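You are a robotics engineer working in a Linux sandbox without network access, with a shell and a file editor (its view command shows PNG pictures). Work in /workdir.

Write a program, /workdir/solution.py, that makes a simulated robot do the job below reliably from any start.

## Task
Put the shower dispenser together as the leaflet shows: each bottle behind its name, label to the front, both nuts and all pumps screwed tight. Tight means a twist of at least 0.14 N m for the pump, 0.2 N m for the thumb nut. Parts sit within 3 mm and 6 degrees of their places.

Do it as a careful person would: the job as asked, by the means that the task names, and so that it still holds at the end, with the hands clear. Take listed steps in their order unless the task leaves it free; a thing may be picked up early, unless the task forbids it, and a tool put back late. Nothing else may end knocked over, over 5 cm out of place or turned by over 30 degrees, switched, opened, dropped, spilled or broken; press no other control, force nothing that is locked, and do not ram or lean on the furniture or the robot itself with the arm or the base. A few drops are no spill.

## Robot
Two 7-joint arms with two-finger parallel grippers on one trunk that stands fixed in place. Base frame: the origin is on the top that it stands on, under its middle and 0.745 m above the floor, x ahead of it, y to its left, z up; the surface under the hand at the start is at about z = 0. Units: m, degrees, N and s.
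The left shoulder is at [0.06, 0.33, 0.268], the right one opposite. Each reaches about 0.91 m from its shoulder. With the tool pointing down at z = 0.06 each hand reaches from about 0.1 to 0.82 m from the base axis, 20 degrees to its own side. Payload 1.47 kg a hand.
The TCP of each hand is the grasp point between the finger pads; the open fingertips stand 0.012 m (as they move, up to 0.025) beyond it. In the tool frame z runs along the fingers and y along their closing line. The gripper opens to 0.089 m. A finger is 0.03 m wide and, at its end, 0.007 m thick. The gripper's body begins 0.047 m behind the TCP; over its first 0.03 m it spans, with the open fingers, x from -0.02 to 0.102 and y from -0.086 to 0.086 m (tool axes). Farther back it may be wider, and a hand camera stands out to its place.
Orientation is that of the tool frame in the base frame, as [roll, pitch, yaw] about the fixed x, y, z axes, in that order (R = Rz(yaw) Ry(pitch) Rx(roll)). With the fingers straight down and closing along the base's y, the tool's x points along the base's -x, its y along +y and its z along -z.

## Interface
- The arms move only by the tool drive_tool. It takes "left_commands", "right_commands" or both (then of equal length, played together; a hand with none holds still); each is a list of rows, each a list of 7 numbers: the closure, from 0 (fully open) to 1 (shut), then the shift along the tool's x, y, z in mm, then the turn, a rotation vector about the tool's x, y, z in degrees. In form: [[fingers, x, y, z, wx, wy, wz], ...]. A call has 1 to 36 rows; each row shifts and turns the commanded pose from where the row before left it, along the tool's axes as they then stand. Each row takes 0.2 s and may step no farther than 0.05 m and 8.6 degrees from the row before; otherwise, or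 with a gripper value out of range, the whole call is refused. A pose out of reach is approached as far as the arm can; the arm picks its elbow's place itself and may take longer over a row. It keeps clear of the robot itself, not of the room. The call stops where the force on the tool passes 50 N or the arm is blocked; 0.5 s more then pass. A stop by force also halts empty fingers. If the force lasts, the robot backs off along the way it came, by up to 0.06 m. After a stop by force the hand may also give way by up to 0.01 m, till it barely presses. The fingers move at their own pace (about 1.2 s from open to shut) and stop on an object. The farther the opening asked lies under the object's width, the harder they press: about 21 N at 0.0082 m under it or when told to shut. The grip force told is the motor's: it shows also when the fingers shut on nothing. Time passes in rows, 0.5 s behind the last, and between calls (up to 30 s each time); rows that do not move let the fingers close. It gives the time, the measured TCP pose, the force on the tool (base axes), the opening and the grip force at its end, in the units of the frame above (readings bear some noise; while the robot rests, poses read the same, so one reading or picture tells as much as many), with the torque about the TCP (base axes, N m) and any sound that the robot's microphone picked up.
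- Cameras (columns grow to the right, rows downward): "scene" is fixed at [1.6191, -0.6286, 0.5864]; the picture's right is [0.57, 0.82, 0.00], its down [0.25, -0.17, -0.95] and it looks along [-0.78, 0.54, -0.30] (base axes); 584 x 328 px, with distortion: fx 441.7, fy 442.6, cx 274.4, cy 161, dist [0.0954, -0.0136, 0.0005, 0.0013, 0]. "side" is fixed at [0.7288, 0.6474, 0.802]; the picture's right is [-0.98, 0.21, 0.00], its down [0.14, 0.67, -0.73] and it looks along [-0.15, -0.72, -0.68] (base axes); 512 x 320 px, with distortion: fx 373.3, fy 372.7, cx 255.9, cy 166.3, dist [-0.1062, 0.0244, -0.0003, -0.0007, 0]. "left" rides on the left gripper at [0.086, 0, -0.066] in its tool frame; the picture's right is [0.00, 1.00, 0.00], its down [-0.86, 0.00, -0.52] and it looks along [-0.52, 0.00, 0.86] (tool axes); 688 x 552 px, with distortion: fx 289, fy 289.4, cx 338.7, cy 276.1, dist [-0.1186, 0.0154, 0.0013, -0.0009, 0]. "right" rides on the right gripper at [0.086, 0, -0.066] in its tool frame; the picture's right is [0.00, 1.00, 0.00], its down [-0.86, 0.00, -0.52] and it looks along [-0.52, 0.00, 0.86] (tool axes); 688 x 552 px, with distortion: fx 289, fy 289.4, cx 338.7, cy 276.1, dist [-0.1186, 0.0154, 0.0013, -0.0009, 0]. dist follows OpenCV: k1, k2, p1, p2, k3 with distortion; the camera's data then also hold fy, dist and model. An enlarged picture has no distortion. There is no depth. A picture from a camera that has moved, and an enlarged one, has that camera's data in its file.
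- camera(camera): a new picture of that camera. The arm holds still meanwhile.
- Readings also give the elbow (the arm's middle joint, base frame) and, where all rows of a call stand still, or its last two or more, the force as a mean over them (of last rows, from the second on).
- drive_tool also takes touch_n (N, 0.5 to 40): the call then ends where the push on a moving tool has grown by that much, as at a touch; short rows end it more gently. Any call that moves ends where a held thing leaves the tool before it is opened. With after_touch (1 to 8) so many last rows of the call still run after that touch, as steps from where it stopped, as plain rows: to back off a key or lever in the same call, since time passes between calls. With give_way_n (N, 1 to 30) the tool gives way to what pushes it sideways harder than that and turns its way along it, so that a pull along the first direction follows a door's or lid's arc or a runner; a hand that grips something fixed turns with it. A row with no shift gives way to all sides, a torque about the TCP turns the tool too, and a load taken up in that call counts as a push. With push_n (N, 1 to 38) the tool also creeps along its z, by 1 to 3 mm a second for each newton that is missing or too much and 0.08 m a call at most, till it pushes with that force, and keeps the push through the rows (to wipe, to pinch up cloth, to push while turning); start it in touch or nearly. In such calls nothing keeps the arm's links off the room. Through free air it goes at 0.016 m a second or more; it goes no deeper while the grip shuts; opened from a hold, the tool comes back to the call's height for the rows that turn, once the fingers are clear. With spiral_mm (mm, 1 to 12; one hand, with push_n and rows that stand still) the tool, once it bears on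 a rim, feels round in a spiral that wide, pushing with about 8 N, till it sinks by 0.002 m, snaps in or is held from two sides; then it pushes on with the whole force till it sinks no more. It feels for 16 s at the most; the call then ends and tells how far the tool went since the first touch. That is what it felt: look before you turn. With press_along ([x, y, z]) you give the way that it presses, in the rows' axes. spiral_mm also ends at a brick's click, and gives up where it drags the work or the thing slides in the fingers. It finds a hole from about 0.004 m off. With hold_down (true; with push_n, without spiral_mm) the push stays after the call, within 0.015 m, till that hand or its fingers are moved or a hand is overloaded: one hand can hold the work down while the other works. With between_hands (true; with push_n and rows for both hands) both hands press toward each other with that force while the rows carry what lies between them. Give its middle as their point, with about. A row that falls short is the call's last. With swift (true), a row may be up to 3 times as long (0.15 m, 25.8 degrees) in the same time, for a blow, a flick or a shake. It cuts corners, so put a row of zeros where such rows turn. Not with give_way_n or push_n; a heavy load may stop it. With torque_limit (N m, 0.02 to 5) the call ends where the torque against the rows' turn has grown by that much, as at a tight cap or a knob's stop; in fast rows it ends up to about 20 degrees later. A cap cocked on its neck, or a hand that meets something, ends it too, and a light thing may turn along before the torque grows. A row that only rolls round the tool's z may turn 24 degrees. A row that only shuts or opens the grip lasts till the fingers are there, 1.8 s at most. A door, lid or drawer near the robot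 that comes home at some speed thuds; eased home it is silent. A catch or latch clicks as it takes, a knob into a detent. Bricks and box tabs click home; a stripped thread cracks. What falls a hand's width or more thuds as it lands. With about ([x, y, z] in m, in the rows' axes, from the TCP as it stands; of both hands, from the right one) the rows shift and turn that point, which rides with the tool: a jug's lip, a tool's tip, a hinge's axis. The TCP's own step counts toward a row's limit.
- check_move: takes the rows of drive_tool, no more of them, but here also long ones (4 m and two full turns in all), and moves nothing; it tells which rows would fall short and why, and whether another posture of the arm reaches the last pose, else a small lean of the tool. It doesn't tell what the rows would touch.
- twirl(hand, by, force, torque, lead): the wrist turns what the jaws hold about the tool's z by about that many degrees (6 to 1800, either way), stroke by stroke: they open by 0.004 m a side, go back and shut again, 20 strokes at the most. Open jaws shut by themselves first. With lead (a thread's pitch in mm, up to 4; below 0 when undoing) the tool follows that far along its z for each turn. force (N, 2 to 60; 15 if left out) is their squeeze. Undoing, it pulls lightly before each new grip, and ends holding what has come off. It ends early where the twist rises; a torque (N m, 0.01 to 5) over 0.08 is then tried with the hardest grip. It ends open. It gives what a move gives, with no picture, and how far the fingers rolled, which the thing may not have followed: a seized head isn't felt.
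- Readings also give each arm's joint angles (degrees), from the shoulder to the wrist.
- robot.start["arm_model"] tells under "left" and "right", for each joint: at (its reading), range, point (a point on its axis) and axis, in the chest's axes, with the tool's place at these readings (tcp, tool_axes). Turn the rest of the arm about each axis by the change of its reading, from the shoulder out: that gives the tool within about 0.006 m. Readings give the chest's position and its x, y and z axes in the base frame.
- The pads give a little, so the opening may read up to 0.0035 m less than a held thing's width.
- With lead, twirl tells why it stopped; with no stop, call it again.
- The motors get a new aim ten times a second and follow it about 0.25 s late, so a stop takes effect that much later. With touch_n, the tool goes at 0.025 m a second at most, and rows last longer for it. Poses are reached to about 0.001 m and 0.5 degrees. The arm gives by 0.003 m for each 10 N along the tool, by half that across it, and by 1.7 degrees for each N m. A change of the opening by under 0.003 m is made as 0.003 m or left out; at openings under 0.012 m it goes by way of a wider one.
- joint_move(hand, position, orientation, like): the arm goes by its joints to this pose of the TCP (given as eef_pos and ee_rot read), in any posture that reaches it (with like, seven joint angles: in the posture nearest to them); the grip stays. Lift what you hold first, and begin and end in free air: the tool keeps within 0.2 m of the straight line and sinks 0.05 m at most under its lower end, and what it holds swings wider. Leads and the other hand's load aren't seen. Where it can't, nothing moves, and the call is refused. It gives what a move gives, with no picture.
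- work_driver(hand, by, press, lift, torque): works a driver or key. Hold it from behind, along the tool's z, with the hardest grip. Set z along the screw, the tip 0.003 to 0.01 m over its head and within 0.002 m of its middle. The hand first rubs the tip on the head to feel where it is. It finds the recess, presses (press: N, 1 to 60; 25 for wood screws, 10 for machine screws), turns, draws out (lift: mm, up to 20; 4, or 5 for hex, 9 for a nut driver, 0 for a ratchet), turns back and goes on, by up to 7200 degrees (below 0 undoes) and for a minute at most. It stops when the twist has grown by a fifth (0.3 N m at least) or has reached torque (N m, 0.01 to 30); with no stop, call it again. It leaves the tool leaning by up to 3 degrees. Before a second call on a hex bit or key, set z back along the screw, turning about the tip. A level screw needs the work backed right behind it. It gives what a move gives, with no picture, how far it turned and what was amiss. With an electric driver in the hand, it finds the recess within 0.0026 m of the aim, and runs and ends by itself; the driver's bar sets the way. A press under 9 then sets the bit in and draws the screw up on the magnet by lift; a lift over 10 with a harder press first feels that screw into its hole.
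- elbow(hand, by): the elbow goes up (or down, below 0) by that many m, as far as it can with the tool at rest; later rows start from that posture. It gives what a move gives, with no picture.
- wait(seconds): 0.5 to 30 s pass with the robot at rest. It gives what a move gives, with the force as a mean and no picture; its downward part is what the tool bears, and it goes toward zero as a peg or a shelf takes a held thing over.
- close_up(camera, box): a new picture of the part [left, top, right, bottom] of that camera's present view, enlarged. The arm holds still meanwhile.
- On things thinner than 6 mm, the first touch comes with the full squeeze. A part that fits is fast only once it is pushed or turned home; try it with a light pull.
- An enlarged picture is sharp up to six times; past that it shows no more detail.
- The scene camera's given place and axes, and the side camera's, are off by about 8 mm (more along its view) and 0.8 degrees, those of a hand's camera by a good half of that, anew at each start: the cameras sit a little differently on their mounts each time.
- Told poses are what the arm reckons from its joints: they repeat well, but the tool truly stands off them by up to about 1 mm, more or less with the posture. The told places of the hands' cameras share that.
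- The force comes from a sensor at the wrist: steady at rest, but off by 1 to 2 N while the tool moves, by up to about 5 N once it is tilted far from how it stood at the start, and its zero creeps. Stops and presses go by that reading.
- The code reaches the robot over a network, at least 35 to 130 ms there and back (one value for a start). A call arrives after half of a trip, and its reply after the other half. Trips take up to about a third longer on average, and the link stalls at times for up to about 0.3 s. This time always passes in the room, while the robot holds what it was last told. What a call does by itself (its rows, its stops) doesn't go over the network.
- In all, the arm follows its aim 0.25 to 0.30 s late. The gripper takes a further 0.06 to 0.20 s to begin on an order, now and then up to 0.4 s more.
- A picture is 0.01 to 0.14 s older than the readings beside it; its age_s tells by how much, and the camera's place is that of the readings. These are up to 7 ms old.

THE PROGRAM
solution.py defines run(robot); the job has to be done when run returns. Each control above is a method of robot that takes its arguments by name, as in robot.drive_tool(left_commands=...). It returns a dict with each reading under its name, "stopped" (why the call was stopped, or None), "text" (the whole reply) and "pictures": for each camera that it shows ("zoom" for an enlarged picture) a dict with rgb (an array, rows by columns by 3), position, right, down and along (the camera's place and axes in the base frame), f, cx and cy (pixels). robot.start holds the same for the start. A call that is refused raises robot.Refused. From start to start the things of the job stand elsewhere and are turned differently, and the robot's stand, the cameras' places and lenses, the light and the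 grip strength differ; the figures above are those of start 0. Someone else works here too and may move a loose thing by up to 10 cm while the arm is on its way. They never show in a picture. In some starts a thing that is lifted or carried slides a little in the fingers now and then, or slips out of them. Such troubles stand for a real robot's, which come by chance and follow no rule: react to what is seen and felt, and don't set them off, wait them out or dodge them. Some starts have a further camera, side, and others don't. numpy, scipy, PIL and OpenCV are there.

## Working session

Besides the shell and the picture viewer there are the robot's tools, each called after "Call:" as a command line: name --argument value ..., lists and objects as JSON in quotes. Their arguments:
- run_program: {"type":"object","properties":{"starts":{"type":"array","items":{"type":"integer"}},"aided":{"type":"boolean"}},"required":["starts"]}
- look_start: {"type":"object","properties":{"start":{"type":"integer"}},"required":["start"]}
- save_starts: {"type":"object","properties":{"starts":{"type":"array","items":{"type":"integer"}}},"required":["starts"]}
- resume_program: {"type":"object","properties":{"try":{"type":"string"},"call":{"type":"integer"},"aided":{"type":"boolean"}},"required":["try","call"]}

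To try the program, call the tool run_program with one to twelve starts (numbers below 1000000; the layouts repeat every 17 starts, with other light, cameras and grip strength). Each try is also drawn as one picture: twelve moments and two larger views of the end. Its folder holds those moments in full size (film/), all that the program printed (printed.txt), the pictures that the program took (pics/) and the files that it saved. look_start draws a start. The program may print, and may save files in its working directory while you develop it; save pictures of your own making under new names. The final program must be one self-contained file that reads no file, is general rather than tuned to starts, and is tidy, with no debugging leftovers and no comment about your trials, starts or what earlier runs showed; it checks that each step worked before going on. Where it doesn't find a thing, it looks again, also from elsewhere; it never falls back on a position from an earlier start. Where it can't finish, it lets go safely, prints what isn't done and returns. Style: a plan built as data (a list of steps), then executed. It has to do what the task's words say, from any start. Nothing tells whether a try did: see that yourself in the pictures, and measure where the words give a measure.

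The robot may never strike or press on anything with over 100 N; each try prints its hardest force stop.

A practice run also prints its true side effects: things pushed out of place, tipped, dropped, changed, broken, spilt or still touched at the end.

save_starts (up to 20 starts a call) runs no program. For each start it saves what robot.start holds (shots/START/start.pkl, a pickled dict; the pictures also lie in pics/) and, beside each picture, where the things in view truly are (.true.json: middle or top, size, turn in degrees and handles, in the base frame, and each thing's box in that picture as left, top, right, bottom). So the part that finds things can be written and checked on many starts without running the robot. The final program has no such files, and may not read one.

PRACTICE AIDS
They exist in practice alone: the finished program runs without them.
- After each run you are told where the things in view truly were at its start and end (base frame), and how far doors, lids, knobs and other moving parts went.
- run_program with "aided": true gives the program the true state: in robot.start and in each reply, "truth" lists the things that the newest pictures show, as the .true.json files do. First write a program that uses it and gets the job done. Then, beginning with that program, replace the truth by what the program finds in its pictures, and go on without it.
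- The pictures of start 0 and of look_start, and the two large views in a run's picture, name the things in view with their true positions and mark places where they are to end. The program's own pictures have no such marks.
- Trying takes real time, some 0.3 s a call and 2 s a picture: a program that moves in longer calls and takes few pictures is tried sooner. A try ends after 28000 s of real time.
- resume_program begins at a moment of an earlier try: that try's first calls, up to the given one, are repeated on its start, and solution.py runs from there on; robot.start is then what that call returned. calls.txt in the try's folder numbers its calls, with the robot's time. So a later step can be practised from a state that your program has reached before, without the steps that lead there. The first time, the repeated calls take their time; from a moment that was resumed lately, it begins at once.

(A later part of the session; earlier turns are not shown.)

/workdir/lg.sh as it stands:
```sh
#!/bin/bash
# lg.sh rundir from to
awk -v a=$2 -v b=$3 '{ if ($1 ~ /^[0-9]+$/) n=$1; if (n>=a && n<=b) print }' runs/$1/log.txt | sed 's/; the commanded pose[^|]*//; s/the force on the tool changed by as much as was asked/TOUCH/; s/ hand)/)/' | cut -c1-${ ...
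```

```bash
cd /workdir && cat src/e_bench.py
```

```text
# ---------------------------------------------------------------- where everything is

BOTTLES = {"shampoo bottle": "orange", "shower gel bottle": "green", "hand soap bottle": "blue"}
NUTS = ("thumb nut 1", "thumb nut 2")
PUMPS = ("pump 1", "pump 2", "pump 3")

LEVEL = (0.01, 0.01, 0.0005, 0, 0, 8)
STANDING = (0.01, 0.01, 0.003, 0, 0, 8)
FREE = (0.01, 0.01, 0.01, 8, 8, 8)
ON_MOUNT = (0.005, 0.005, 0.005, 0.5, 0.5, 0.5)
IN_FINGERS = (0.0015, 0.0015, 0.006, 1.5, 1.5, 1.5)

LYING = (0.01, 0.01, 0.002, 2, 2, 8)
SETTLED = (0.002, 0.002, 0.0005, 1, 1, 3)
ZOOMS = {"bottle": 1, "bar": 1, "nut": 3, "pump": 2}


def yaws(step, span=360, spin=0, tip=0):
    """Rotation vectors of a part that is spun about its axis, tipped over, and turned to each yaw."""
    angles = [(yaw, tip, spin) for yaw in range(0, span, step)]
    return Rotation.from_euler("ZYZ", angles, degrees=True).as_rotvec(degrees=True)


# The ways in which each kind comes to rest, the proper one first: its heart's height over the board, and its turns.
NUT_TIPS = {0: 0.009, 180: 0.007, 90: NUT_RADIUS, 42: 0.0114}
RESTS = {
    "bottle": [(0.06, yaws(15, 90)), (BOTTLE_HALF, yaws(15, tip=90))],
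    "bar": [(BAR_REST + 0.005, yaws(5, 180)), (0.005, yaws(5, 180))],
    "nut": [(height, yaws(30 if tip % 180 else 360, tip=tip)) for tip, height in NUT_TIPS.items()],
    "pump": [(RACK_TOP + 0.015, yaws(20)), (0.016, yaws(20, spin=60, tip=90)), (0.016, yaws(20, spin=-60, tip=90))],
}


def upside_down(height):
    return pose((0, 0, height), (180, 0, 0))


def heart(part):
    return apply(part.frame, HEARTS[part.kind])


def fallen(part):
    return part.kind != "bar" and tilt(part.frame) > 25


def overturned(part):
    return part.kind == "nut" and tilt(part.frame) > 135


def nut_on_end(part):
    return part.kind == "nut" and abs(part.frame[2, 2]) > 0.9


def underside(kind, frame):
    """The height of a part's lowest point."""
    tube_end = [ring(TUBE_RADIUS, -TUBE_LENGTH)] * (kind == "pump")
    return apply(frame, np.vstack(SHAPES[kind].pieces + tube_end))[:, 2].min()


def resting(kind, frame):
    """A pose of the same attitude that has the part's heart over the origin and its lowest point at its height."""
    return pose(-np.r_[apply(frame, HEARTS[kind])[:2], underside(kind, frame)]) @ frame


def freedom_of(part):
    """How a fit may move a part that is taken to be at rest."""
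    if part.kind == "nut" and abs(underside("nut", part.frame) - BOARD_TOP) < 0.001:
        return LEVEL
    return LYING if tilt(part.frame) > 2 else STANDING


def nut_at_rest(frame):
    """The nearest pose in which a nut can lie on the board."""
    tip = min(NUT_TIPS, key=lambda tip: abs(tip - tilt(frame)))
    spot = np.r_[apply(frame, HEARTS["nut"])[:2], BOARD_TOP]
    return upright(spot, bearing(frame[:3, 2])) @ resting("nut", pose(turn=(0, tip, 0)))


def push_from(frame):
    """The level shift that takes the tube of a pump in this pose right through under the rack."""
    return pose(frame[:3, 2] * (-0.068, -0.068, 0))


def turn_to_nozzle(pump, views):
    """Spin a pump's frame to where the views show something narrow and black stand out from its body."""
    spins, shown = poses(np.zeros(3), yaws(5)), 0
    probes = at_each(spins, pairs(np.linspace(0.018, 0.03, 4), (-0.01, 0, 0.01), 0.035)).reshape(-1, 3)
    for view in views:
        beside = ~PUMP_BODY.blocks(apply(inverse(pump.frame), view.frame[:3, 3]), probes, 9)
        shown += beside * (coloured([view], pump.colour, apply(pump.frame, probes)) - 0.2)
    pump.frame = pump.frame @ spins[np.argmax(shown.reshape(len(spins), -1, 3).sum(axis=1) @ (-0.3, 1, -0.3))]


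class Bench:
    """What is known of the holder and the parts; a part that is lost has no frame."""

    def __init__(self):
        self.holder = Part("holder", "holder", "black")
        self.rack = Part("rack", "rack", "wood")
        self.parts = {name: Part(name, "bottle", colour) for name, colour in BOTTLES.items()}
        self.parts["locking bar"] = Part("locking bar", "bar", "steel")
        self.parts.update({name: Part(name, "nut", "brass") for name in NUTS})
        self.parts.update({name: Part(name, "pump", "black") for name in PUMPS})
        self.pockets, self.fitted, self.fixtures = {}, set(), []
        self.holder_in_doubt = False

    @property
    def known(self):
        return [part for part in (self.holder, *self.parts.values()) if part.frame is not None]

    @property
    def scene(self):
        return self.known + [self.rack] * (self.rack.frame is not None)

    def obstacles(self, without=None):
        if not self.fixtures:
            return [Box(np.eye(4), (-1, -1, -0.1), (1, 1, 0.27))]
        return self.fixtures + [box for part in self.scene if part is not without for box in solids(part.kind, part.frame)]

    def spot_holder(self, views):
        """The holder's rough pose, front and back not told apart, or None."""
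        spots = pairs(np.arange(0.15, 0.85, 0.015), np.arange(-0.6, 0.6, 0.015), BOARD_TOP + HEARTS["holder"][2])
        best, found = 0.45, None
        for frame in candidates(views, self.holder, spots, yaws(10, 180), (0.008, 0.008, 0, 0, 0, 5), 4):
            for view in views:
                trial = replace(self.holder, frame=frame)
                match = fit([view], {trial: LEVEL}, reaches=(10, 8, 5, 3))[trial]
                match *= in_sight(view, apply(trial.frame, PROBES["holder"][0]), []).mean()
                if match > best:
                    best, found = match, trial.frame
        return found

    def calibrate(self, views):
        """Learn each camera's colours and true place from the holder, and read its name plates."""
        board = apply(self.holder.frame, pairs((-0.075, -0.065, 0.065, 0.08, 0.095), np.linspace(-0.13, 0.13, 27), 0))
        lenses = list(dict.fromkeys(view.lens for view in views))
        for lens in lenses:
            lens.board = np.median(np.vstack([sample(view.rgb, view.pixels(board))[in_sight(view, board, [])]
                                              for view in views if view.lens is lens] + [lens.board]), axis=0)
        for reaches in ((12, 8, 5), (4, 3, 2, 2)):
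            match = fit(views, {self.holder: LEVEL, **dict.fromkeys(lenses, ON_MOUNT)}, reaches=reaches)
            for view in views:
                view.renew()
        return match[self.holder] > 0.7 and self.read_plates(views)

    def read_plates(self, views):
        """The name plates mark the holder's front, and each has the colour of its bottle."""
        readings = []
        for frame in (self.holder.frame, self.holder.frame @ pose(turn=(0, 0, 180))):
            facing = [view for view in views if apply(inverse(frame), view.frame[:3, 3])[0] > 0.06]
            plates = [apply(frame, block((0.0315, y - 0.024, 0.018), (0.0315, y + 0.024, 0.026), 0.004)) for y in POCKET_YS]
            for names in permutations(BOTTLES) if facing else ():
                shown = [max(sample(view.map(BOTTLES[name]), view.pixels(plate)).mean() for view in facing)
                         for name, plate in zip(names, plates)]
                readings.append((np.mean(shown), frame, names))
        shown, frame, names = max(readings, key=lambda reading: reading[0], default=(-1, None, None))
        if shown < 0.1:
            return False
        self.holder.frame, self.pockets = frame, dict(zip(names, POCKET_YS))
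        self.fixtures = [Box(frame, (-1, -1, -0.1), (1, 1, -BOARD_TOP)), Box(frame, (-0.1, -0.36, -0.1), (0.19, 0.36, 0)),
                         Box(frame, (-0.5, -0.27, 0), (-0.125, 0.4, 0.20)), Box(frame, (-0.5, -0.27, 0), (-0.19, 0.4, 0.28))]
        return True

    def spots(self, part, heights):
        """Places where the part's heart may be, away from other things of its colour."""
        step = 0.012 if part.kind == "bottle" else 0.006
        grid = np.meshgrid(np.arange(-0.2, 0.28, step), np.arange(-0.5, 0.5, step), heights)
        spots = apply(self.holder.frame, np.stack(grid, axis=-1).reshape(-1, 3))
        for other in self.known:
            if other is not part and other.colour == part.colour:
                for box in solids(other.kind, other.frame):
                    spots = spots[box.distance(spots) > 0.01]
        return spots

    def best_fit(self, part, views, frames, sure, spread=None):
        """Fit the part from each of the poses; gives how well the best one does, and where it ends."""
        best = (0, None)
        for frame in frames:
            trial = replace(part, frame=frame)
            if part.kind == "bar" and tilt(frame) > 90:
                trial.frame = frame @ upside_down(BAR_THICK)
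            if part.kind == "bottle":
                self.turn_to_label(trial, views)
            freedom = {trial: spread or freedom_of(trial)}
            if part.kind == "pump":
                fit(views, freedom, self.scene, reaches=(8, 5))
                turn_to_nozzle(trial, views)
            score = fit(views, freedom, self.scene)[trial]
            if score > sure - 0.5 and not any(other.kind == part.kind and norm(heart(other) - heart(trial)) < 0.015
                                              for other in self.known):
                best = max(best, (score + likeness(views, trial, trial.frame[None], self.scene)[0], trial.frame),
                           key=lambda result: result[0])
        return best

    def find(self, part, views, hints=(), any_rest=False, sure=1.05):
        """Search the views for a part that stands or, if allowed for, has fallen; tells whether it was found."""
        part.frame, frames = None, list(hints)
        if not views:
            return False
        spread = (0.005, 0.005, 0, 0, 0, 3 if part.kind == "bar" else 10)
        for height, turns in RESTS[part.kind][:None if any_rest else 1]:
            frames += candidates(views, part, self.spots(part, height), turns, spread, 3)
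        score, frame = self.best_fit(part, views, frames, sure)
        if any_rest:
            frames = [frame] * (frame is not None)
            if score < 1.5:
                spots, turns = self.spots(part, np.arange(0, 0.16, 0.008)), Rotation.random(500, random_state=0)
                frames += candidates(views, part, spots, turns.as_rotvec(degrees=True), (0.005,) * 3 + (12,) * 3, 8)
            askew = self.best_fit(part, views, frames, sure, FREE)
            if part.kind == "nut" and askew[0] and -0.004 < underside("nut", askew[1]) - BOARD_TOP < 0.009:
                askew = self.best_fit(part, views, [nut_at_rest(askew[1])], sure)
            if askew[0] > score + 0.05:
                score, frame = askew
        part.frame = frame if score > sure else None
        return score > sure

    def turn_to_label(self, bottle, views):
        """Turn a bottle's frame to the face that bears the label; tells whether that face is sure."""
        faces, marks = [bottle.frame @ pose(turn=(0, 0, angle)) for angle in (0, 90, 180, 270)], []
        others = [other for other in self.known if other.name != bottle.name]
        for face in faces:
            label = apply(face, block((BOTTLE_HALF, -0.012, 0.045), (BOTTLE_HALF, 0.012, 0.075), 0.008))
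            total, weight = 0, 0
            for view in views:
                way, seen = view.frame[:3, 3] - label.mean(axis=0), in_sight(view, label, others)
                slant = way @ face[:3, 0] / norm(way)
                if slant > 0.22 and seen.mean() > 0.5:
                    pale, own = (sample(view.map(colour), view.pixels(label[seen])) for colour in ("pale", bottle.colour))
                    total, weight = total + np.median(pale - own) * slant ** 2, weight + slant ** 2
            marks.append(total / weight if weight else np.nan)
        second, first = np.argsort(np.nan_to_num(marks, nan=0.3))[-2:]
        bottle.frame = faces[first]
        return marks[first] > 0.5 or (np.isnan(marks[first]) and marks[second] < 0.1)

    def settle(self, views):
        """Fit the lenses and everything found to all the views at once, and note where the parts are kept."""
        lenses = dict.fromkeys((view.lens for view in views), ON_MOUNT)
        spreads = {part: LEVEL if part.kind != "pump" else STANDING for part in self.known}
        fit(views, {**spreads, **lenses}, self.known, reaches=(3, 2, 2))
        for names, axis in ((NUTS, 1), (PUMPS, 0)):
            frames = sorted((self.parts[name].frame for name in names),
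                            key=lambda frame: (inverse(self.holder.frame) @ frame)[axis, 3])
            for name, frame in zip(names, frames):
                self.parts[name].frame = frame
        for part in self.parts.values():
            part.home = part.frame
        first, _, last = (self.parts[name].frame[:3, 3] for name in PUMPS)
        self.rack.frame = upright((first + last) / 2 - UP * RACK_TOP, bearing(last - first) + 90)
        self.fixtures += solids("bar rest", self.parts["locking bar"].home)

    def lose(self, part, where=None):
        part.last_seen, part.frame = part.frame if where is None else where, None
        self.fitted.discard(part)

    def recheck(self, part, views, spread=None):
        """Fit a part afresh from where it should be; gives the share of its edges that match."""
        trial, others = replace(part), [other for other in self.scene if other is not part]
        match = fit(views, {trial: spread or (LEVEL if tilt(part.frame) < 2 else SETTLED)}, others)[trial]
        part.frame = trial.frame if match > 0.35 else part.frame
        return match

    def disturbed(self, part, views):
        """The loose parts round this one that the views do not show where they were."""
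        return [other for other in self.known[1:] if other is not part and other not in self.fitted
                and norm((heart(other) - heart(part))[:2]) < 0.16 and self.recheck(other, views) < 0.4]

    def move_holder(self, frame):
        for part in self.fitted:
            part.frame = frame @ inverse(self.holder.frame) @ part.frame
        self.holder.frame = frame

    def follow_holder(self, views):
        """Take up a small shift of the holder, as these views see it."""
        trial, parts = replace(self.holder), self.known[1:]
        match = fit(views, {trial: (0.002, 0.002, 0.0003, 0, 0, 0.4)}, parts, reaches=(5, 3, 2))[trial]
        if match > 0.6:
            self.move_holder(trial.frame)
        elif match < 0.45 and sum(len(Edges(view, trial, parts, 2).points) for view in views) > 40:
            self.holder_in_doubt = True
            raise Setback("the holder is not where it was seen")

    def regain_holder(self, views):
        """Find the holder again after it has been moved."""
        for frame in (self.holder.frame, self.spot_holder(views)):
            if frame is None:
                continue
            if abs(wrap(heading(frame) - heading(self.holder.frame))) > 90:
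                frame = frame @ pose(turn=(0, 0, 180))
            trial, before = replace(self.holder, frame=frame), self.holder.frame
            self.move_holder(frame)
            self.holder_in_doubt = fit(views, {trial: LEVEL}, self.known[1:])[trial] < 0.65
            self.move_holder(before if self.holder_in_doubt else trial.frame)
            if not self.holder_in_doubt:
                return
        raise Setback("the holder is not to be found")

    def in_fingers(self, part, view, tool):
        """Fit a held part, which may have slid along the fingers."""
        trials = [replace(part, frame=pose(tool[:3, 2] * slide) @ part.frame)
                  for slide in (0, 0.003, -0.003, 0.006, 0.009, 0.012)]
        matches = [fit([view], {trial: IN_FINGERS}, reaches=(8, 6, 4, 3, 2))[trial] for trial in trials]
        best = int(np.argmax(np.array(matches) - 0.01 * np.arange(len(trials))))
        if matches[best] > 0.45:
            part.frame = trials[best].frame

    def bottle_under(self, pump):
        pocket = POCKET_YS[PUMPS.index(pump.name)]
        return next(self.parts[name] for name, y in self.pockets.items() if y == pocket)

    def follow_neck(self, pump, view):
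        """A bottle has some play in its pocket, so see where the neck for this pump is."""
        bottle = self.bottle_under(pump)
        neck = replace(bottle, kind="neck")
        others = [other for other in self.known if other is not bottle]
        if fit([view], {neck: (0.002, 0.002, 0.0005, 0, 0, 0)}, others, reaches=(6, 4, 3, 2))[neck] > 0.5:
            bottle.frame = neck.frame

    def goal(self, part):
        """Where a part belongs; for a nut or a pump, where it rests on the start of its thread."""
        holder = self.holder.frame
        if part.kind == "bottle":
            return holder @ pose((0, self.pockets[part.name], BASE_TOP))
        if part.kind == "bar":
            return holder @ pose((0, 0, POST_TOP))
        thread = THREADS[part.kind]
        if part.kind == "nut":
            return holder @ pose((0, POST_YS[NUTS.index(part.name)], POST_TOP + BAR_THICK + thread.depth))
        seat = apply(self.bottle_under(part).frame, (0, 0, COLLAR_SEAT + thread.depth))
        return upright(seat, heading(holder) + wrap(thread.travel + 4))

    def in_place(self, part):
        miss = inverse(self.goal(part)) @ part.frame
        depth = THREADS[part.kind].depth if part.kind in THREADS else 0
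        turn = wrap(2 * heading(miss)) / 2 if part.kind == "bar" else heading(miss)
        return (norm(miss[:2, 3]) < 0.004 and -depth - 0.003 < miss[2, 3] < 0.003 and tilt(miss) < 5
                and (abs(turn) < 8 or part.kind == "nut" or part.screwed > 0))

    def screwed_down(self, part):
        height = part.frame[2, 3] - self.goal(part)[2, 3] + THREADS[part.kind].depth
        return self.in_place(part) and height < 0.0025

    def under_rack(self, part):
        if part.kind != "nut" or self.rack.frame is None:
            return False
        x, y, z = apply(inverse(self.rack.frame), heart(part))
        return abs(x) < RACK_HALF + NUT_RADIUS and RACK_ENDS[0] < y < RACK_ENDS[1] and z < RACK_SHELF

    def pushing_places(self, pump, nut):
        """Poses of a nearly level pump whose tube, just outside the rack, points at the nut under it."""
        x, y, _ = apply(inverse(self.rack.frame), heart(nut))
        self.lose(nut)
        boxes, places = self.obstacles(without=pump), []
        for side, slant, spin in product((1, -1), (0, 20, -20, 40, -40), (0, 180)):
            way = (RACK_HALF + 0.008 - side * x) / np.cos(np.radians(slant))
            tip = self.rack.frame @ upright((x, y, 0.009), slant + 90 - 90 * side) @ pose((way, 0, 0), (0, 77, 0))
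            start = tip @ upright((0, 0, TUBE_LENGTH), spin)
            points = np.vstack([apply(frame, outline("pump")) for frame in (start, push_from(start) @ start)])
            places += [start] * (clearance(points, boxes) > 0.002)
        return places

    def free_spots(self, part):
        """Bare places on the board, the nearest to the part first."""
        spots = apply(self.holder.frame, pairs(np.arange(-0.05, 0.16, 0.04), np.arange(-0.32, 0.22, 0.04), 0))
        boxes = self.obstacles(without=part)
        room = np.array(list(product(*[np.linspace(-0.04, 0.04, 5)] * 2, (0.008, 0.015, 0.03, 0.06, 0.1))))
        spots = [spot for spot in spots if clearance(room + spot, boxes) > 0.005]
        return [pose(spot) for spot in sorted(spots, key=lambda spot: norm(spot - heart(part)))]

    def next_places(self, part):
        """Where the part is to go next: to its goal or, if it has fallen, somewhere to stand."""
        if not fallen(part):
            return [self.goal(part)]
        return [self.goal(part), part.home] if part.kind == "pump" else self.free_spots(part)[:3]

    def resting_places(self, part):
        """Poses that have room for the part in the attitude in which it rests now."""
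        if part.kind in ("bar", "pump") and not fallen(part):
            return [part.home]
        boxes, places = self.obstacles(without=part), []
        for spot, turn in product(self.free_spots(part), (0,) if nut_on_end(part) else range(0, 360, 30)):
            frame = spot @ pose(turn=(0, 0, turn)) @ resting(part.kind, part.frame)
            points = apply(frame, outline(part.kind))
            points[:, 2] = np.maximum(points[:, 2], BOARD_TOP + 0.02)
            places += [frame] * (clearance(points, boxes) > 0.012)
        return places
```

```bash
cd /workdir && cat vh.py dev_drop.py dev_log.py dev_noscrew.py falls.py; sed -n 1,80p t11.py
```

```text
"""offline harness: loads sources, rebuilds Views and bench state from saved runs (020+)"""
import re,json,glob,os,sys,types,time,numpy as np,cv2,dd
sys.modules['vhG']=types.ModuleType('vhG'); G=sys.modules['vhG'].__dict__
for f in sorted(glob.glob('/workdir/src/[a-g]_*.py')): exec(compile(open(f).read(),f,'exec'),G)
globals().update({k:v for k,v in G.items() if not k.startswith('__')})
np.set_printoptions(precision=1,suppress=True,linewidth=200)
def true_frame(t):
    c=np.array(t["centre"],float); yaw=t["yaw"]-90; z=t["foot_top_z"][0]
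    if t["name"]=="pump": return upright((c[0],c[1],t["foot_top_z"][1]-PUMP_TOP),yaw)@pose((-0.0077,0,0))
    return upright((c[0],c[1],z),yaw)
class FArm: pass
class Run:
    def __init__(s,run):
        s.name=run; s.L={d['call']:d for d in dd.load(run)}; s._v={}
    def view(s,c):
        if c not in s._v:
            d=s.L[c]; h=d['cam']; a=FArm(); st=d['state']; a.lens=Lens(); a.lens.frame=np.array(d['lens'][h][0]); a.lens.board=np.array(d['lens'][h][1])
            a.tool=pose(st[h+'_eef_pos'],Rotation.from_euler('xyz',st[h+'_ee_rot'],degrees=True).as_rotvec(degrees=True)); a.opening=st[h+'_opening']
            pic=dd.pic(d['file']); v=View(pic,a); v.raw=pic['rgb']; v.tool=a.tool; v.d=d; s._v[c]=v
        return s._v[c]
    def views(s,a,b): return [s.view(c) for c in s.L if a<=c<=b]
    def tagged(s,t): return [c for c,d in s.L.items() if t in d['tag']]
    def bench(s,c):
        d=s.L[c]; b=Bench(); b.pockets=d['pockets']
        for n,f in d['parts'].items(): (b.holder if n=='holder' else b.parts[n]).frame=np.array(f)
        return b
    def truth(s,c,name): return [t for t in s.L[c]['truth'] or [] if t['name'] in name]
def err(f,t):
    d=inverse(t)@f; return np.r_[d[:3,3]*1000,turn_of(d)]
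def draw(view,parts,scene=(),scale=2,box=None,reach=3,found=True):
    im=cv2.resize(view.raw[:,:,::-1],None,fx=scale,fy=scale,interpolation=cv2.INTER_CUBIC)
    allp=[]
    for p in parts:
        e=Edges(view,p,scene,reach); allp+=[view.pixels(apply(p.frame,[HEARTS.get(p.kind,(0,0,0))]))[0]]
        for px,n,m,w in zip(e.pixels,e.normals,e.miss,e.weight):
            q=(px+.5)*scale-.5; cv2.circle(im,tuple(int(x) for x in np.round(q*8)),8,(0,255,255),-1,cv2.LINE_AA,3)
            if w>.3 and found:
                q=(px+n*m+.5)*scale-.5; cv2.circle(im,tuple(int(x) for x in np.round(q*8)),6,(0,0,255),-1,cv2.LINE_AA,3)
    if box and len(allp):
        c=np.clip(np.mean(allp,0)*scale,box//2,np.array(im.shape[1::-1])-box//2).astype(int); im=im[c[1]-box//2:c[1]+box//2,c[0]-box//2:c[0]+box//2]
    return im


# ==== dev only: stage falls by opening the fingers on the way
DROP = {"bottle": 0.25, "bar": 0.4, "nut": 0.4, "pump": 0.7}
_carry = Hands.carry; _dropped = set(); _rng = [None]
def _staged(self):
    grasp = self.grasp; arm = grasp.arm
    if _rng[0] is None: _rng[0] = np.random.default_rng(int(abs(arm.link.robot.start["left_eef_pos"][0] * 1e4 + arm.link.robot.start["right_eef_pos"][1] * 1e6)))
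    if grasp.part.name in _dropped: return _carry(self)
    _dropped.add(grasp.part.name)
    if _rng[0].random() > DROP[grasp.part.kind]: return _carry(self)
    row = int(_rng[0].integers(2, 10)); calls = [0]; plain = arm.drive
    def drive(rows, **o):
        calls[0] += 1
        if calls[0] != 2: return plain(rows, **o)
        k = min(row, max(0, len(rows) - 3)); wide = float(1 - (HANDLES[grasp.part.kind].width + 0.008) / FULL_OPENING)
        rows = np.array(rows[:k + 3], float)
        commands = [[1.0 if i < k else wide, *(r[:3] * 1000).tolist(), *r[3:].tolist()] for i, r in enumerate(rows)][-36:]
        arm.run("drive_tool", **{f"{arm.name}_commands": commands})
        del arm.drive
        arm.grip(HANDLES[grasp.part.kind].width + 0.012); arm.grip()
        print("STAGED FALL of", grasp.part.name, np.round(arm.position, 3).tolist())
        return "the held thing left the tool"
    arm.drive = drive
    try: return _carry(self)
    finally: arm.__dict__.pop("drive", None)
Hands.carry = _staged
ATTEMPTS = 7
_carry_out = carry_out
def carry_out(job, title, *a):
    ok = _carry_out(job, title, *a)
    if not ok: print("GAVE UP", title)
    return ok or not title.startswith(("find", "stand", "lay"))


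# ==== dev only
import json as _json, traceback as _tb, time as _time, sys as _sys, pickle as _pk
_count = [0]; _truth = [None]; _job = [None]
_act = Link.act
def _callers():
    f = _sys._getframe(2); out = []
    while f:
        if f.f_code.co_name not in ("look", "_logged", "run", "act", "wrapped"): out.append(f.f_code.co_name)
        if len(out) == 2: break
        f = f.f_back
    return "<".join(out)
def _logged(self, control, **arguments):
    _count[0] += 1
    log = open("log.txt", "a")
    try:
        r = _act(self, control, **arguments)
    except Setback as s:
        print(_count[0], control, "REFUSED", s, file=log); raise
    h = arguments.get("hand") or arguments.get("camera") or ("left" if "left_commands" in arguments else "right")
    if r.get("pictures"):
        tag = _callers(); _truth[0] = r.get("truth")
        b = _job[0].bench
        with open("truth.jsonl", "a") as f:
            f.write(_json.dumps({"call": _count[0], "tag": tag, "cams": list(r["pictures"]), "cam": h, "truth": r.get("truth"),
                "state": {k: v for k, v in self.state.items() if k.startswith(h)},
                "lens": {a.name: [a.lens.frame, a.lens.board] for a in _job[0].hands.arms},
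                "parts": {p.name: p.frame for p in b.known}, "pockets": b.pockets}, default=lambda o: np.asarray(o).tolist()) + "\n")
        print(_count[0], control, h, tag, file=log)
    elif h + "_eef_pos" in r:
        ex = [x for x in r["text"].split("\n") if not x.startswith(("t:", "left_", "right_", "chest", "left joints", "right joints"))]
        rows = arguments.get(h + "_commands", [])
        opts = {k: (np.round(np.array(v, float), 2).tolist()) for k, v in arguments.items() if not k.endswith("_commands") and k not in ("hand", "position", "orientation", "like")}
        print(_count[0], "%.0f" % r.get("t", 0), h[0], control[:5], len(rows), opts or "", r[h + "_eef_pos"], r[h + "_ee_rot"], "F", r[h + "_contact_force"], "M", r[h + "_moment"],
              "op", r[h + "_opening"], r[h + "_finger_force"], "j", [round(x) for x in r[h + "_joint angles"]][::2], " | ".join(ex), file=log)
        if "leant" in r["text"] or "thud" in r["text"] or "crack" in r["text"]: print("NOTE", " | ".join(ex)[:150])
    return r
Link.act = _logged
_print = print
def print(*a, **k):
    if "file" not in k:
        _print(*a, file=open("log.txt", "a"))
        a = (f"[{_count[0]}]",) + a
    _print(*a, **k)
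def _note(*a): _print("  #", *a, file=open("log.txt", "a"))
def _d(a, b):
    d = inverse(a) @ b; return np.round(np.r_[d[:3, 3] * 1000, turn_of(d)], 1).tolist()
_fit = fit; _last = [None]
def fit(*a, **k):
    r = _fit(*a, **k); _last[0] = {p.name: round(m, 2) for p, m in r.items()}; return r
def _wrap(cls, name, part_of):
    inner = getattr(cls, name)
    def wrapped(self, *a, **k):
        p = part_of(self, a); before = p.frame
        try: r = inner(self, *a, **k)
        except Setback: _note(name, p.name, "SETBACK", _last[0]); raise
        _note(name, p.name, r if r is None or isinstance(r, (bool, np.bool_)) else round(r, 2), _last[0],
              _d(before, p.frame) if before is not None and p.frame is not None else None if p.frame is None else ("at", _d(self.holder.frame, p.frame)))
        return r
    setattr(cls, name, wrapped)
_wrap(Bench, "recheck", lambda s, a: a[0]); _wrap(Bench, "in_fingers", lambda s, a: a[0]); _wrap(Bench, "find", lambda s, a: a[0])
_wrap(Bench, "follow_holder", lambda s, a: s.holder); _wrap(Bench, "follow_neck", lambda s, a: s.bottle_under(a[0])); _wrap(Bench, "calibrate", lambda s, a: s.holder)
_init = Job.__init__
def _i(self, robot): _job[0] = self; _init(self, robot)
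Job.__init__ = _i
def _titled(title, action):
    def go(job, *a):
        _note("STEP", title); action(job, *a)
        if title.startswith("screw"): _note("turned", round(job.bench.parts[a[0]].screwed))
    return go
PLAN = [(s[0], _titled(s[0], s[1]), *s[2:]) for s in PLAN]
_run = run
def run(robot):
    t0 = _time.time()
    try:
        _run(robot)
    except Exception:
        print(_tb.format_exc())
    b = _job[0].bench
    for p in b.known[1:]: _note("end", p.name, _d(b.holder.frame, p.frame))
    print("real time", round(_time.time() - t0), "cpu", round(_time.process_time()), "turned", [round(p.screwed) for p in b.parts.values() if p.screwed])
PLAN = [s for s in PLAN if s[1] not in (Job.screw, Job.inspect)]
import sys,re
for run in sys.argv[1:]:
    print('=====',run); on=False; last=None; n=0
    for l in open(f'runs/{run}/log.txt'):
        l=l.rstrip(); m=re.match(r'(\d+) ',l)
        if m: n=int(m.group(1))
        if 'STAGED' in l or 'left the tool;' in l and m: on=True; cur=None
        if l.startswith('  # STEP'):
            t=l[9:]
            if on and cur is None: cur=t
            elif on and t!=cur: on=False; print('   -> next step at',n)
            continue
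        if not on or m or l.startswith('NOTE heard') or 'left the tool' in l: continue
        if 'follow_holder' in l: continue
        l=re.sub(r"\{'[^']*': ([\d.]+)\}",r'\1',l).replace('  # ','').replace(', ',' ').replace('.0 ',' ').replace('-0 ','0 ')
        l=re.sub(r'^(stand|set|lay) [^:]*:','!!',l)
        if l!=last: print(n,l[:130])
        last=l
"""planner offline: staged fall states from logs"""
from vh import *
import pickle
class Rob:
    start=pickle.load(open('/workdir/shots/0/start.pkl','rb')); Refused=Exception
def job_at(R,c):
    J=Job.__new__(Job); J.link=Link(Rob); B=J.bench=R.bench(c); J.hands=Hands(J.link,B)
    B0=R.bench(R.tagged('take')[0]); f=B.holder.frame
    for n,p in B.parts.items(): p.home=B0.parts[n].frame
    B.fixtures=[Box(f,(-1,-1,-.1),(1,1,-BOARD_TOP)),Box(f,(-.1,-.36,-.1),(.19,.36,0)),Box(f,(-.5,-.27,0),(-.125,.4,.2)),Box(f,(-.5,-.27,0),(-.19,.4,.28))]
    first,_,last=(B.parts[n].home[:3,3] for n in PUMPS); middle,line=(first+last)/2-UP*RACK_TOP,last-first
    B.rack.frame=upright(middle,bearing(line)+90); B.fixtures+=solids("bar rest",B.parts["locking bar"].home)
    return J
def say(J,p,g):
    if g is None: return 'NONE'
    k=p.frame@g.hold; a=g.arm
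    dirn=lambda t: round(wrap(np.degrees(np.arctan2(t[1,2],t[0,2]))-a.azimuth(t[:3,3])))
    return f"{a.name[0]} cost {g.cost:.1f} goal tilt {tilt(g.goal):.0f} at {(inverse(J.bench.holder.frame)@g.goal)[:2,3]*1000} lean {leant(k):.0f}@{dirn(k)}->{leant(g.place):.0f}@{dirn(g.place)} spare {a.spare_reach(k):.2f} {a.spare_reach(g.place):.2f}"
def chain(J,p,verbose=True):
    H=J.hands
    for i in range(7):
        t0=time.process_time(); g=H.best_grasp(p,J.bench.next_places(p))
        if g and not fallen(p):
            if verbose: print('    final',say(J,p,g))
            return i
        if not g or g.cost>EASY: g=H.shifting_grasp(p,g.cost-2 if g else np.inf) or g
        if verbose: print('   ',say(J,p,g),g and g.width,round(time.process_time()-t0),'s')
        if g is None and H.leeway<.006 and not J.bench.under_rack(p): H.leeway+=.003; continue
        if g is None: return -1
        p.frame=g.goal; H.leeway=0
    return -1
if __name__=='__main__':
  for run,name,c in [('026_start0','hand soap bottle',97),('026_start0','thumb nut 1',151),('026_start0','pump 1',283),('026_start3','shower gel bottle',93),('026_start3','thumb nut 1',158),('026_start3','pump 3',377),('026_start6','pump 2',258),('026_start8','thumb nut 2',186),('026_start8','pump 1',220),('026_start10','shampoo bottle',70),('026_start10','shower gel bottle',136),('026_start10','hand soap bottle',157),('026_start10','thumb nut 1',239)]:
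    R=Run(run); c=min(k for k in R.L if k>=c); J=job_at(R,c); p=J.bench.parts[name]
    print(run,name,(inverse(J.bench.holder.frame)@p.frame)[:3,3]*1000,round(tilt(p.frame))); chain(J,p)
```

```bash
cd /workdir && ./lg.sh 043_start71 150 200 260; echo ......; ./lg.sh 043_start77 180 225 260
```

```text
150 286 r drive 2  [0.6561, -0.0304, 0.109] [-180.0, -0.1, 90.3] F [-0.1, -0.5, -0.4] M [0.08, 0.0, 0.01] op 0.0624 0.1 j [26, 1, -1, -63] 
151 290 r drive 15 {'touch_n': 5.0} [0.6556, -0.0302, 0.0388] [-179.9, 0.0, 89.7] F [-0.6, -0.1, -0.2] M [0.03, -0.07, 0.02] op 0.0624 0.1 j [26, 1, -1, -62] 
152 292 r drive 1  [0.6558, -0.031, 0.0389] [-179.9, 0.0, 89.7] F [-0.2, -0.1, -0.6] M [0.09, -0.08, 0.0] op 0.0439 27.0 j [26, 1, -1, -63] 
153 293 r drive 4  [0.6554, -0.031, 0.0694] [-179.9, 0.0, 89.8] F [-0.3, -0.4, -2.2] M [0.07, -0.04, 0.01] op 0.0439 27.8 j [26, 1, -1, -62] 
NOTE heard: thud
154 296 r drive 11  [0.5284, -0.0307, 0.2036] [-179.9, 0.0, 89.7] F [-0.3, -0.6, -0.2] M [0.12, -0.04, 0.0] op 0.0525 0.1 j [28, 5, -2, -56] heard: thud
155 297 r drive 1  [0.5285, -0.0315, 0.2034] [-179.9, 0.0, 89.7] F [-0.6, -0.3, -0.6] M [0.06, -0.09, 0.01] op 0.0564 0.1 j [28, 5, -2, -56] 
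156 299 r drive 1  [0.5287, -0.031, 0.2044] [-179.8, 0.0, 89.7] F [-0.5, -0.4, -0.5] M [0.07, -0.06, 0.0] op 0.0 21.5 j [28, 5, -2, -56] 
STAGED FALL of locking bar [0.529, -0.031, 0.204]
lay the locking bar over the necks: the right hand did not arrive (the held thing left the tool)
157 300 r drive 1  [0.5287, -0.031, 0.2043] [-179.8, 0.0, 89.7] F [-0.4, -0.3, -0.5] M [0.06, -0.05, 0.01] op 0.014 0.1 j [28, 5, -2, -56] 
158 302 r drive 5  [0.529, -0.0306, 0.2641] [-179.9, 0.0, 89.7] F [-0.4, 0.0, -0.7] M [0.02, -0.04, 0.02] op 0.014 0.0 j [28, 5, -1, -56] 
  # STEP lay the locking bar over the necks
159 304 r drive 8 {'swift': 1.0} [0.4602, -0.0162, 0.32] [179.8, 0.1, 173.5] F [-0.2, -0.5, -0.3] M [0.09, -0.01, 0.01] op 0.0889 0.0 j [24, 14, -1, -134] 
160 camera right look_from<look_around
161 307 r drive 9 {'swift': 1.0} [0.5434, 0.038, 0.3203] [179.7, 0.1, 82.3] F [-0.3, -0.6, -0.6] M [0.1, -0.04, 0.01] op 0.0889 0.1 j [36, 3, -2, -44] 
162 camera right look_from<look_around
163 309 r drive 9 {'swift': 1.0} [0.5969, -0.0462, 0.3202] [-179.9, 0.0, -17.2] F [-0.5, -0.2, -0.5] M [0.04, -0.07, 0.01] op 0.0889 0.0 j [36, -13, 6, 42] 
164 camera right look_from<look_around
165 312 r drive 9 {'swift': 1.0} [0.5135, -0.0994, 0.3198] [180.0, -0.1, -108.0] F [-0.5, -0.3, -0.1] M [0.06, -0.07, 0.02] op 0.0889 0.0 j [47, -22, 2, 133] 
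166 camera right look_from<look_around
  # find locking bar True {'locking bar': 0.99} ('at', [82.3, 0.2, 0.2, -0.0, 0.0, -1.3])
167 316 r drive 3 {'swift': 1.0} [0.5138, -0.0993, 0.32] [180.0, -0.1, -107.9] F [-0.6, -0.4, 0.0] M [0.07, -0.09, 0.02] op 0.0889 0.1 j [47, -22, 2, 133] 
168 319 r joint 0  [0.3, -0.4199, 0.4001] [180.0, 0.1, -20.6] F [0.4, -0.3, -0.2] M [0.07, 0.06, 0.01] op 0.0889 0.1 j [-20, 0, 0, 0] 
169 320 l drive 2 {'swift': 1.0} [0.28, 0.3002, 0.4199] [-179.8, 0.0, -7.8] F [0.4, 0.1, -0.1] M [-0.02, 0.06, 0.01] op 0.0889 0.2 j [8, 0, 0, 0] 
170 324 l joint 0  [0.5001, -0.0189, 0.3199] [179.8, 0.0, -173.6] F [0.3, 0.3, 0.1] M [-0.06, 0.04, 0.0] op 0.0889 0.0 j [33, 7, -2, -134] 
171 camera left look_from<look_around
172 326 l drive 9 {'swift': 1.0} [0.5657, -0.0504, 0.3195] [-180.0, -0.1, -81.9] F [0.6, 0.0, -0.2] M [-0.01, 0.1, 0.0] op 0.0889 0.1 j [39, -4, 2, -46] 
173 camera left look_from<look_around
174 329 l drive 9 {'swift': 1.0} [0.6316, 0.0587, 0.3193] [179.8, 0.0, 19.8] F [0.5, -0.1, -0.2] M [0.01, 0.08, 0.0] op 0.0889 0.0 j [36, -22, 14, 40] 
175 camera left look_from<look_around
176 332 l drive 9 {'swift': 1.0} [0.5735, 0.1014, 0.3193] [179.9, 0.2, 111.1] F [0.5, -0.1, -0.1] M [-0.01, 0.08, 0.0] op 0.0889 0.1 j [55, -40, 14, 127] 
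177 camera left look_from<look_around
  # find locking bar True {'locking bar': 0.99} [0.4, 1.3, -0.1, 0.0, 0.0, -180.0]
178 339 l drive 3 {'swift': 1.0} [0.5735, 0.1014, 0.3193] [179.9, 0.2, 111.1] F [0.7, -0.1, -0.1] M [0.01, 0.11, 0.0] op 0.0889 0.0 j [55, -40, 14, 127] 
179 342 l joint 0  [0.2798, 0.2997, 0.4193] [-179.9, 0.1, -7.8] F [0.3, 0.0, 0.2] M [-0.01, 0.07, 0.01] op 0.0889 0.1 j [8, 0, 0, 0] 
180 344 r drive 2 {'swift': 1.0} [0.3001, -0.4199, 0.4] [180.0, 0.1, -20.6] F [0.3, -0.2, 0.0] M [0.06, 0.04, 0.01] op 0.0619 0.1 j [-20, 0, 0, 0] 
181 347 r joint 0  [0.6054, -0.1898, 0.3195] [-171.1, -30.1, 86.3] F [0.0, 0.8, 0.2] M [-0.1, 0.0, 0.02] op 0.0619 0.0 j [-16, 23, 23, -86] 
182 348 r elbow 0 {'by': 0.2} [0.6055, -0.1896, 0.3202] [-171.1, -30.1, 86.2] F [0.2, 0.3, 0.4] M [-0.05, 0.01, 0.02] op 0.0619 0.0 j [-16, 23, 23, -86] right hand out of reach, approached as far as the arm can: row 1
183 350 r drive 8  [0.6056, -0.1906, 0.1048] [-171.3, -29.7, 86.5] F [0.1, 0.7, 0.5] M [-0.11, -0.01, 0.03] op 0.0619 0.0 j [-14, 22, 23, -98] 
184 camera right take<grasp_for_goal
  # recheck locking bar 0.99 {'locking bar': 0.99} [0.2, 1.6, 0.0, 0.0, 0.0, 0.1]
185 351 r drive 2  [0.6043, -0.1897, 0.1002] [-171.3, -29.7, 86.5] F [0.1, 1.1, 0.5] M [-0.16, 0.0, 0.03] op 0.0619 0.2 j [-14, 22, 23, -98] 
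186 354 r drive 15 {'touch_n': 5.0} [0.5972, -0.1556, 0.0416] [-171.3, -29.6, 86.5] F [0.5, 0.0, 2.6] M [-0.14, 0.08, 0.05] op 0.0619 0.3 j [-11, 22, 24, -98] 
187 357 r drive 1  [0.5993, -0.1559, 0.0434] [-171.9, -29.9, 86.4] F [3.5, -0.2, 5.6] M [-0.16, -0.08, 0.04] op 0.0 23.4 j [-11, 23, 24, -99] 
lay the locking bar over the necks: the fingers did not close on the locking bar
188 358 r drive 1  [0.599, -0.1559, 0.0432] [-171.9, -29.9, 86.4] F [0.1, 0.7, 0.2] M [-0.08, 0.01, 0.03] op 0.014 0.2 j [-11, 23, 24, -99] 
189 360 r drive 5  [0.603, -0.1851, 0.0917] [-171.4, -29.9, 86.1] F [-0.2, 1.1, 0.3] M [-0.13, -0.02, 0.01] op 0.014 0.0 j [-14, 22, 23, -98] 
  # STEP lay the locking bar over the necks
190 362 r drive 7 {'swift': 1.0} [0.6045, -0.1844, 0.3202] [-171.3, -29.7, 86.2] F [0.0, 0.4, 0.5] M [-0.08, -0.01, 0.01] op 0.0889 0.1 j [-16, 24, 22, -85] 
191 364 r joint 0  [0.5298, -0.0114, 0.3196] [179.9, 0.2, 169.2] F [-0.4, -0.7, -0.1] M [0.11, -0.04, 0.0] op 0.0889 0.0 j [31, 4, -1, -134] 
192 camera right look_from<look_around
193 366 r drive 9 {'swift': 1.0} [0.5906, 0.0201, 0.3197] [-179.8, 0.1, 78.3] F [-0.5, -0.5, 0.0] M [0.08, -0.07, 0.0] op 0.0889 0.1 j [36, -6, 4, -47] 
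194 camera right look_from<look_around
195 369 r drive 9 {'swift': 1.0} [0.6371, -0.0624, 0.32] [-180.0, 0.1, -20.3] F [-0.6, -0.5, 0.1] M [0.1, -0.08, 0.01] op 0.0889 0.1 j [34, -20, 13, 40] 
196 camera right look_from<look_around
197 371 r drive 9 {'swift': 1.0} [0.5774, -0.0976, 0.3201] [179.8, 0.1, -110.9] F [-0.2, -0.3, 0.0] M [0.06, -0.03, 0.01] op 0.0889 0.1 j [54, -40, 14, 126] 
198 camera right look_from<look_around
  # find locking bar True {'locking bar': 1.0} ('at', [73.7, 0.2, 0.2, 0.0, 0.0, 175.0])
199 379 r drive 2 {'swift': 1.0} [0.5775, -0.0976, 0.3201] [179.8, 0.1, -110.8] F [-0.4, -0.3, -0.2] M [0.06, -0.04, 0.0] op 0.0889 0.0 j [54, -40, 14, 126] 
200 382 r joint 0  [0.2993, -0.4195, 0.3998] [180.0, 0.0, -20.6] F [-0.1, 0.0, -0.2] M [0.03, 0.0, 0.0] op 0.0889 0.0 j [-20, 0, 0, 0] 
......
180 345 l drive 1  [0.6041, 0.0215, 0.0389] [-179.8, -0.1, -89.9] F [0.6, 0.5, -0.4] M [-0.08, 0.08, 0.0] op 0.044 27.3 j [28, 2, -2, -59] 
181 347 l drive 4  [0.604, 0.021, 0.0694] [-179.8, -0.1, -89.9] F [0.4, 1.2, -2.1] M [-0.17, 0.08, -0.01] op 0.044 27.8 j [28, 3, -2, -59] 
NOTE heard: thud
182 350 l drive 12  [0.4641, 0.0198, 0.2038] [-179.9, -0.1, -89.8] F [0.1, 0.8, -0.3] M [-0.1, 0.03, 0.0] op 0.0525 0.0 j [33, 5, -1, -52] heard: thud
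183 351 l drive 1  [0.4643, 0.0199, 0.2038] [180.0, -0.1, -89.8] F [0.2, 0.7, -0.4] M [-0.09, 0.04, 0.0] op 0.0563 0.0 j [33, 5, -1, -52] 
184 353 l drive 1  [0.4643, 0.0198, 0.2038] [180.0, -0.1, -89.8] F [0.2, 0.7, -0.3] M [-0.09, 0.04, 0.0] op 0.0 16.4 j [33, 5, -1, -52] 
STAGED FALL of locking bar [0.464, 0.02, 0.204]
lay the locking bar over the necks: the left hand did not arrive (the held thing left the tool)
185 354 l drive 1  [0.4643, 0.0199, 0.2037] [180.0, -0.1, -89.8] F [0.2, 0.8, -0.4] M [-0.1, 0.04, -0.01] op 0.0141 0.0 j [33, 5, -1, -52] 
186 356 l drive 5  [0.4638, 0.0201, 0.264] [-179.9, -0.1, -89.8] F [0.3, 0.5, -0.2] M [-0.07, 0.05, 0.0] op 0.0141 0.0 j [33, 5, -1, -52] 
  # STEP lay the locking bar over the necks
187 358 l drive 8 {'swift': 1.0} [0.3946, 0.0102, 0.3197] [179.9, 0.1, -179.0] F [0.4, 0.9, -0.2] M [-0.13, 0.08, 0.0] op 0.0888 0.0 j [34, 10, 0, -136] 
188 camera left look_from<look_around
189 361 l drive 9 {'swift': 1.0} [0.4733, -0.0494, 0.3197] [179.9, 0.0, -87.5] F [0.3, 0.5, -0.2] M [-0.07, 0.06, 0.0] op 0.0888 0.1 j [37, 7, -2, -44] 
190 camera left look_from<look_around
191 363 l drive 9 {'swift': 1.0} [0.5342, 0.0281, 0.32] [179.9, -0.1, 12.5] F [0.4, 0.7, -0.4] M [-0.11, 0.07, 0.0] op 0.0888 0.1 j [40, -9, 3, 43] 
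192 camera left look_from<look_around
193 366 l drive 9 {'swift': 1.0} [0.4546, 0.0885, 0.3203] [179.9, -0.1, 103.7] F [0.1, 0.5, -0.3] M [-0.07, 0.02, 0.0] op 0.0888 0.1 j [43, -12, -1, 136] 
194 camera left look_from<look_around
  # find locking bar True {'locking bar': 0.98} ('at', [85.9, 0.8, 0.3, 0.0, 0.0, 0.3])
195 371 l drive 5 {'swift': 1.0} [0.5223, 0.1526, 0.3203] [179.9, -0.2, 113.9] F [0.4, 1.0, -0.5] M [-0.14, 0.08, 0.0] op 0.0888 0.0 j [37, -17, 1, 134] 
196 camera left look_from<look_around
197 374 l drive 9 {'swift': 1.0} [0.6458, 0.0831, 0.3195] [180.0, -0.2, 22.1] F [0.0, 0.8, -0.4] M [-0.1, 0.01, 0.01] op 0.0888 0.0 j [28, -9, 6, 43] 
198 camera left look_from<look_around
199 376 l drive 9 {'swift': 1.0} [0.5775, -0.04, 0.3199] [179.9, -0.1, -80.6] F [0.2, 0.7, -0.2] M [-0.09, 0.05, 0.0] op 0.0888 0.1 j [31, 9, -5, -43] 
200 camera left look_from<look_around
201 379 l drive 9 {'swift': 1.0} [0.4533, 0.0288, 0.3197] [-179.9, -0.1, -172.4] F [0.3, 0.9, -0.3] M [-0.13, 0.06, 0.0] op 0.0888 0.2 j [17, 21, -1, -134] 
202 camera left look_from<look_around
  # find locking bar True {'locking bar': 0.99} [-0.1, -0.2, 0.0, 0.0, 0.0, -180.0]
203 387 l drive 3 {'swift': 1.0} [0.4534, 0.0286, 0.3205] [-179.9, -0.1, -172.4] F [0.1, 0.9, -0.6] M [-0.12, 0.03, 0.0] op 0.0888 0.0 j [17, 21, -1, -134] 
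204 391 l joint 0  [0.2799, 0.3003, 0.4199] [179.9, 0.0, -7.8] F [0.0, 0.8, -0.5] M [-0.1, 0.01, 0.01] op 0.0888 0.0 j [7, 0, 0, 0] 
205 392 r drive 2 {'swift': 1.0} [0.3001, -0.4204, 0.3998] [180.0, 0.0, -20.6] F [-0.2, 0.2, -0.2] M [-0.03, -0.01, 0.0] op 0.0624 0.1 j [-20, 0, 0, 0] 
206 395 r joint 0  [0.5629, -0.1023, 0.3204] [-172.1, -4.9, 89.8] F [-0.1, 0.3, -0.1] M [-0.04, -0.01, 0.0] op 0.0624 0.1 j [12, 12, 3, -67] 
207 398 r drive 8  [0.5626, -0.1015, 0.1113] [-172.1, -4.9, 89.8] F [-0.5, -0.1, -0.3] M [0.02, -0.06, -0.01] op 0.0624 0.0 j [11, 12, 2, -69] 
208 camera right take<grasp_for_goal
  # recheck locking bar 0.99 {'locking bar': 0.99} [-1.0, 1.2, -0.1, 0.0, 0.0, 0.0]
209 400 r drive 2  [0.5626, -0.1027, 0.1068] [-172.0, -4.9, 90.2] F [-0.7, 0.2, -0.3] M [-0.02, -0.08, -0.01] op 0.0624 0.1 j [11, 12, 2, -70] 
210 404 r drive 16 {'touch_n': 5.0} [0.5532, -0.0969, 0.0371] [-172.0, -4.9, 90.3] F [-0.7, 0.2, 0.0] M [-0.02, -0.09, -0.01] op 0.0624 0.1 j [12, 12, 1, -69] 
211 405 r drive 1  [0.5561, -0.0966, 0.0403] [-172.2, -4.8, 89.7] F [3.0, -0.2, 4.8] M [-0.12, -0.15, 0.03] op 0.0 21.7 j [12, 12, 1, -68] 
lay the locking bar over the necks: the fingers did not close on the locking bar
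212 407 r drive 1  [0.556, -0.0966, 0.0402] [-172.2, -4.8, 89.7] F [-0.7, 0.3, 0.0] M [-0.04, -0.06, -0.01] op 0.0141 0.0 j [12, 12, 1, -68] 
213 409 r drive 5  [0.562, -0.1023, 0.0965] [-172.0, -5.3, 89.7] F [-0.2, 0.0, -0.7] M [0.01, -0.01, -0.01] op 0.0141 0.1 j [11, 13, 2, -69] 
  # STEP lay the locking bar over the necks
214 411 r drive 7 {'swift': 1.0} [0.5623, -0.1006, 0.3193] [-172.0, -5.2, 89.7] F [-0.5, 0.5, -0.4] M [-0.06, -0.05, 0.0] op 0.0141 0.1 j [10, 14, 3, -66] 
215 413 r joint 0  [0.2996, -0.4197, 0.3996] [-179.8, -0.1, -20.7] F [-0.5, 0.3, -0.3] M [-0.04, -0.06, -0.01] op 0.0141 0.1 j [-20, 0, 0, 0] 
216 414 l drive 2 {'swift': 1.0} [0.2801, 0.3001, 0.4198] [180.0, 0.1, -7.9] F [0.1, 0.8, -0.6] M [-0.11, 0.03, 0.01] op 0.0888 0.0 j [7, 0, 0, 0] 
217 418 l joint 0  [0.4823, 0.0041, 0.3201] [-179.9, 0.0, -172.8] F [0.1, 0.5, -0.3] M [-0.06, 0.03, 0.0] op 0.0888 0.0 j [32, 7, -1, -134] 
218 camera left look_from<look_around
219 420 l drive 9 {'swift': 1.0} [0.5657, -0.0488, 0.3196] [179.8, 0.2, -81.6] F [0.0, 1.2, -0.5] M [-0.17, 0.02, 0.0] op 0.0888 0.0 j [40, -7, 4, -47] 
220 camera left look_from<look_around
221 422 l drive 9 {'swift': 1.0} [0.6189, 0.0355, 0.32] [-179.8, 0.0, 17.2] F [0.2, 0.6, -0.6] M [-0.08, 0.05, 0.0] op 0.0888 0.0 j [40, -25, 15, 39] 
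222 camera left look_from<look_around
223 425 l drive 9 {'swift': 1.0} [0.5351, 0.0878, 0.3196] [179.8, -0.3, 108.0] F [0.4, 0.8, -0.4] M [-0.1, 0.07, 0.0] op 0.0888 0.0 j [64, -43, 10, 128] 
224 camera left look_from<look_around
  # find locking bar True {'locking bar': 0.99} ('at', [74.5, 1.2, 0.4, 0.0, -0.0, 176.3])
225 434 l drive 3 {'swift': 1.0} [0.5351, 0.0878, 0.3197] [179.8, -0.3, 108.0] F [0.4, 0.7, -0.4] M [-0.1, 0.08, 0.0] op 0.0888 0.1 j [64, -43, 10, 128] 
```

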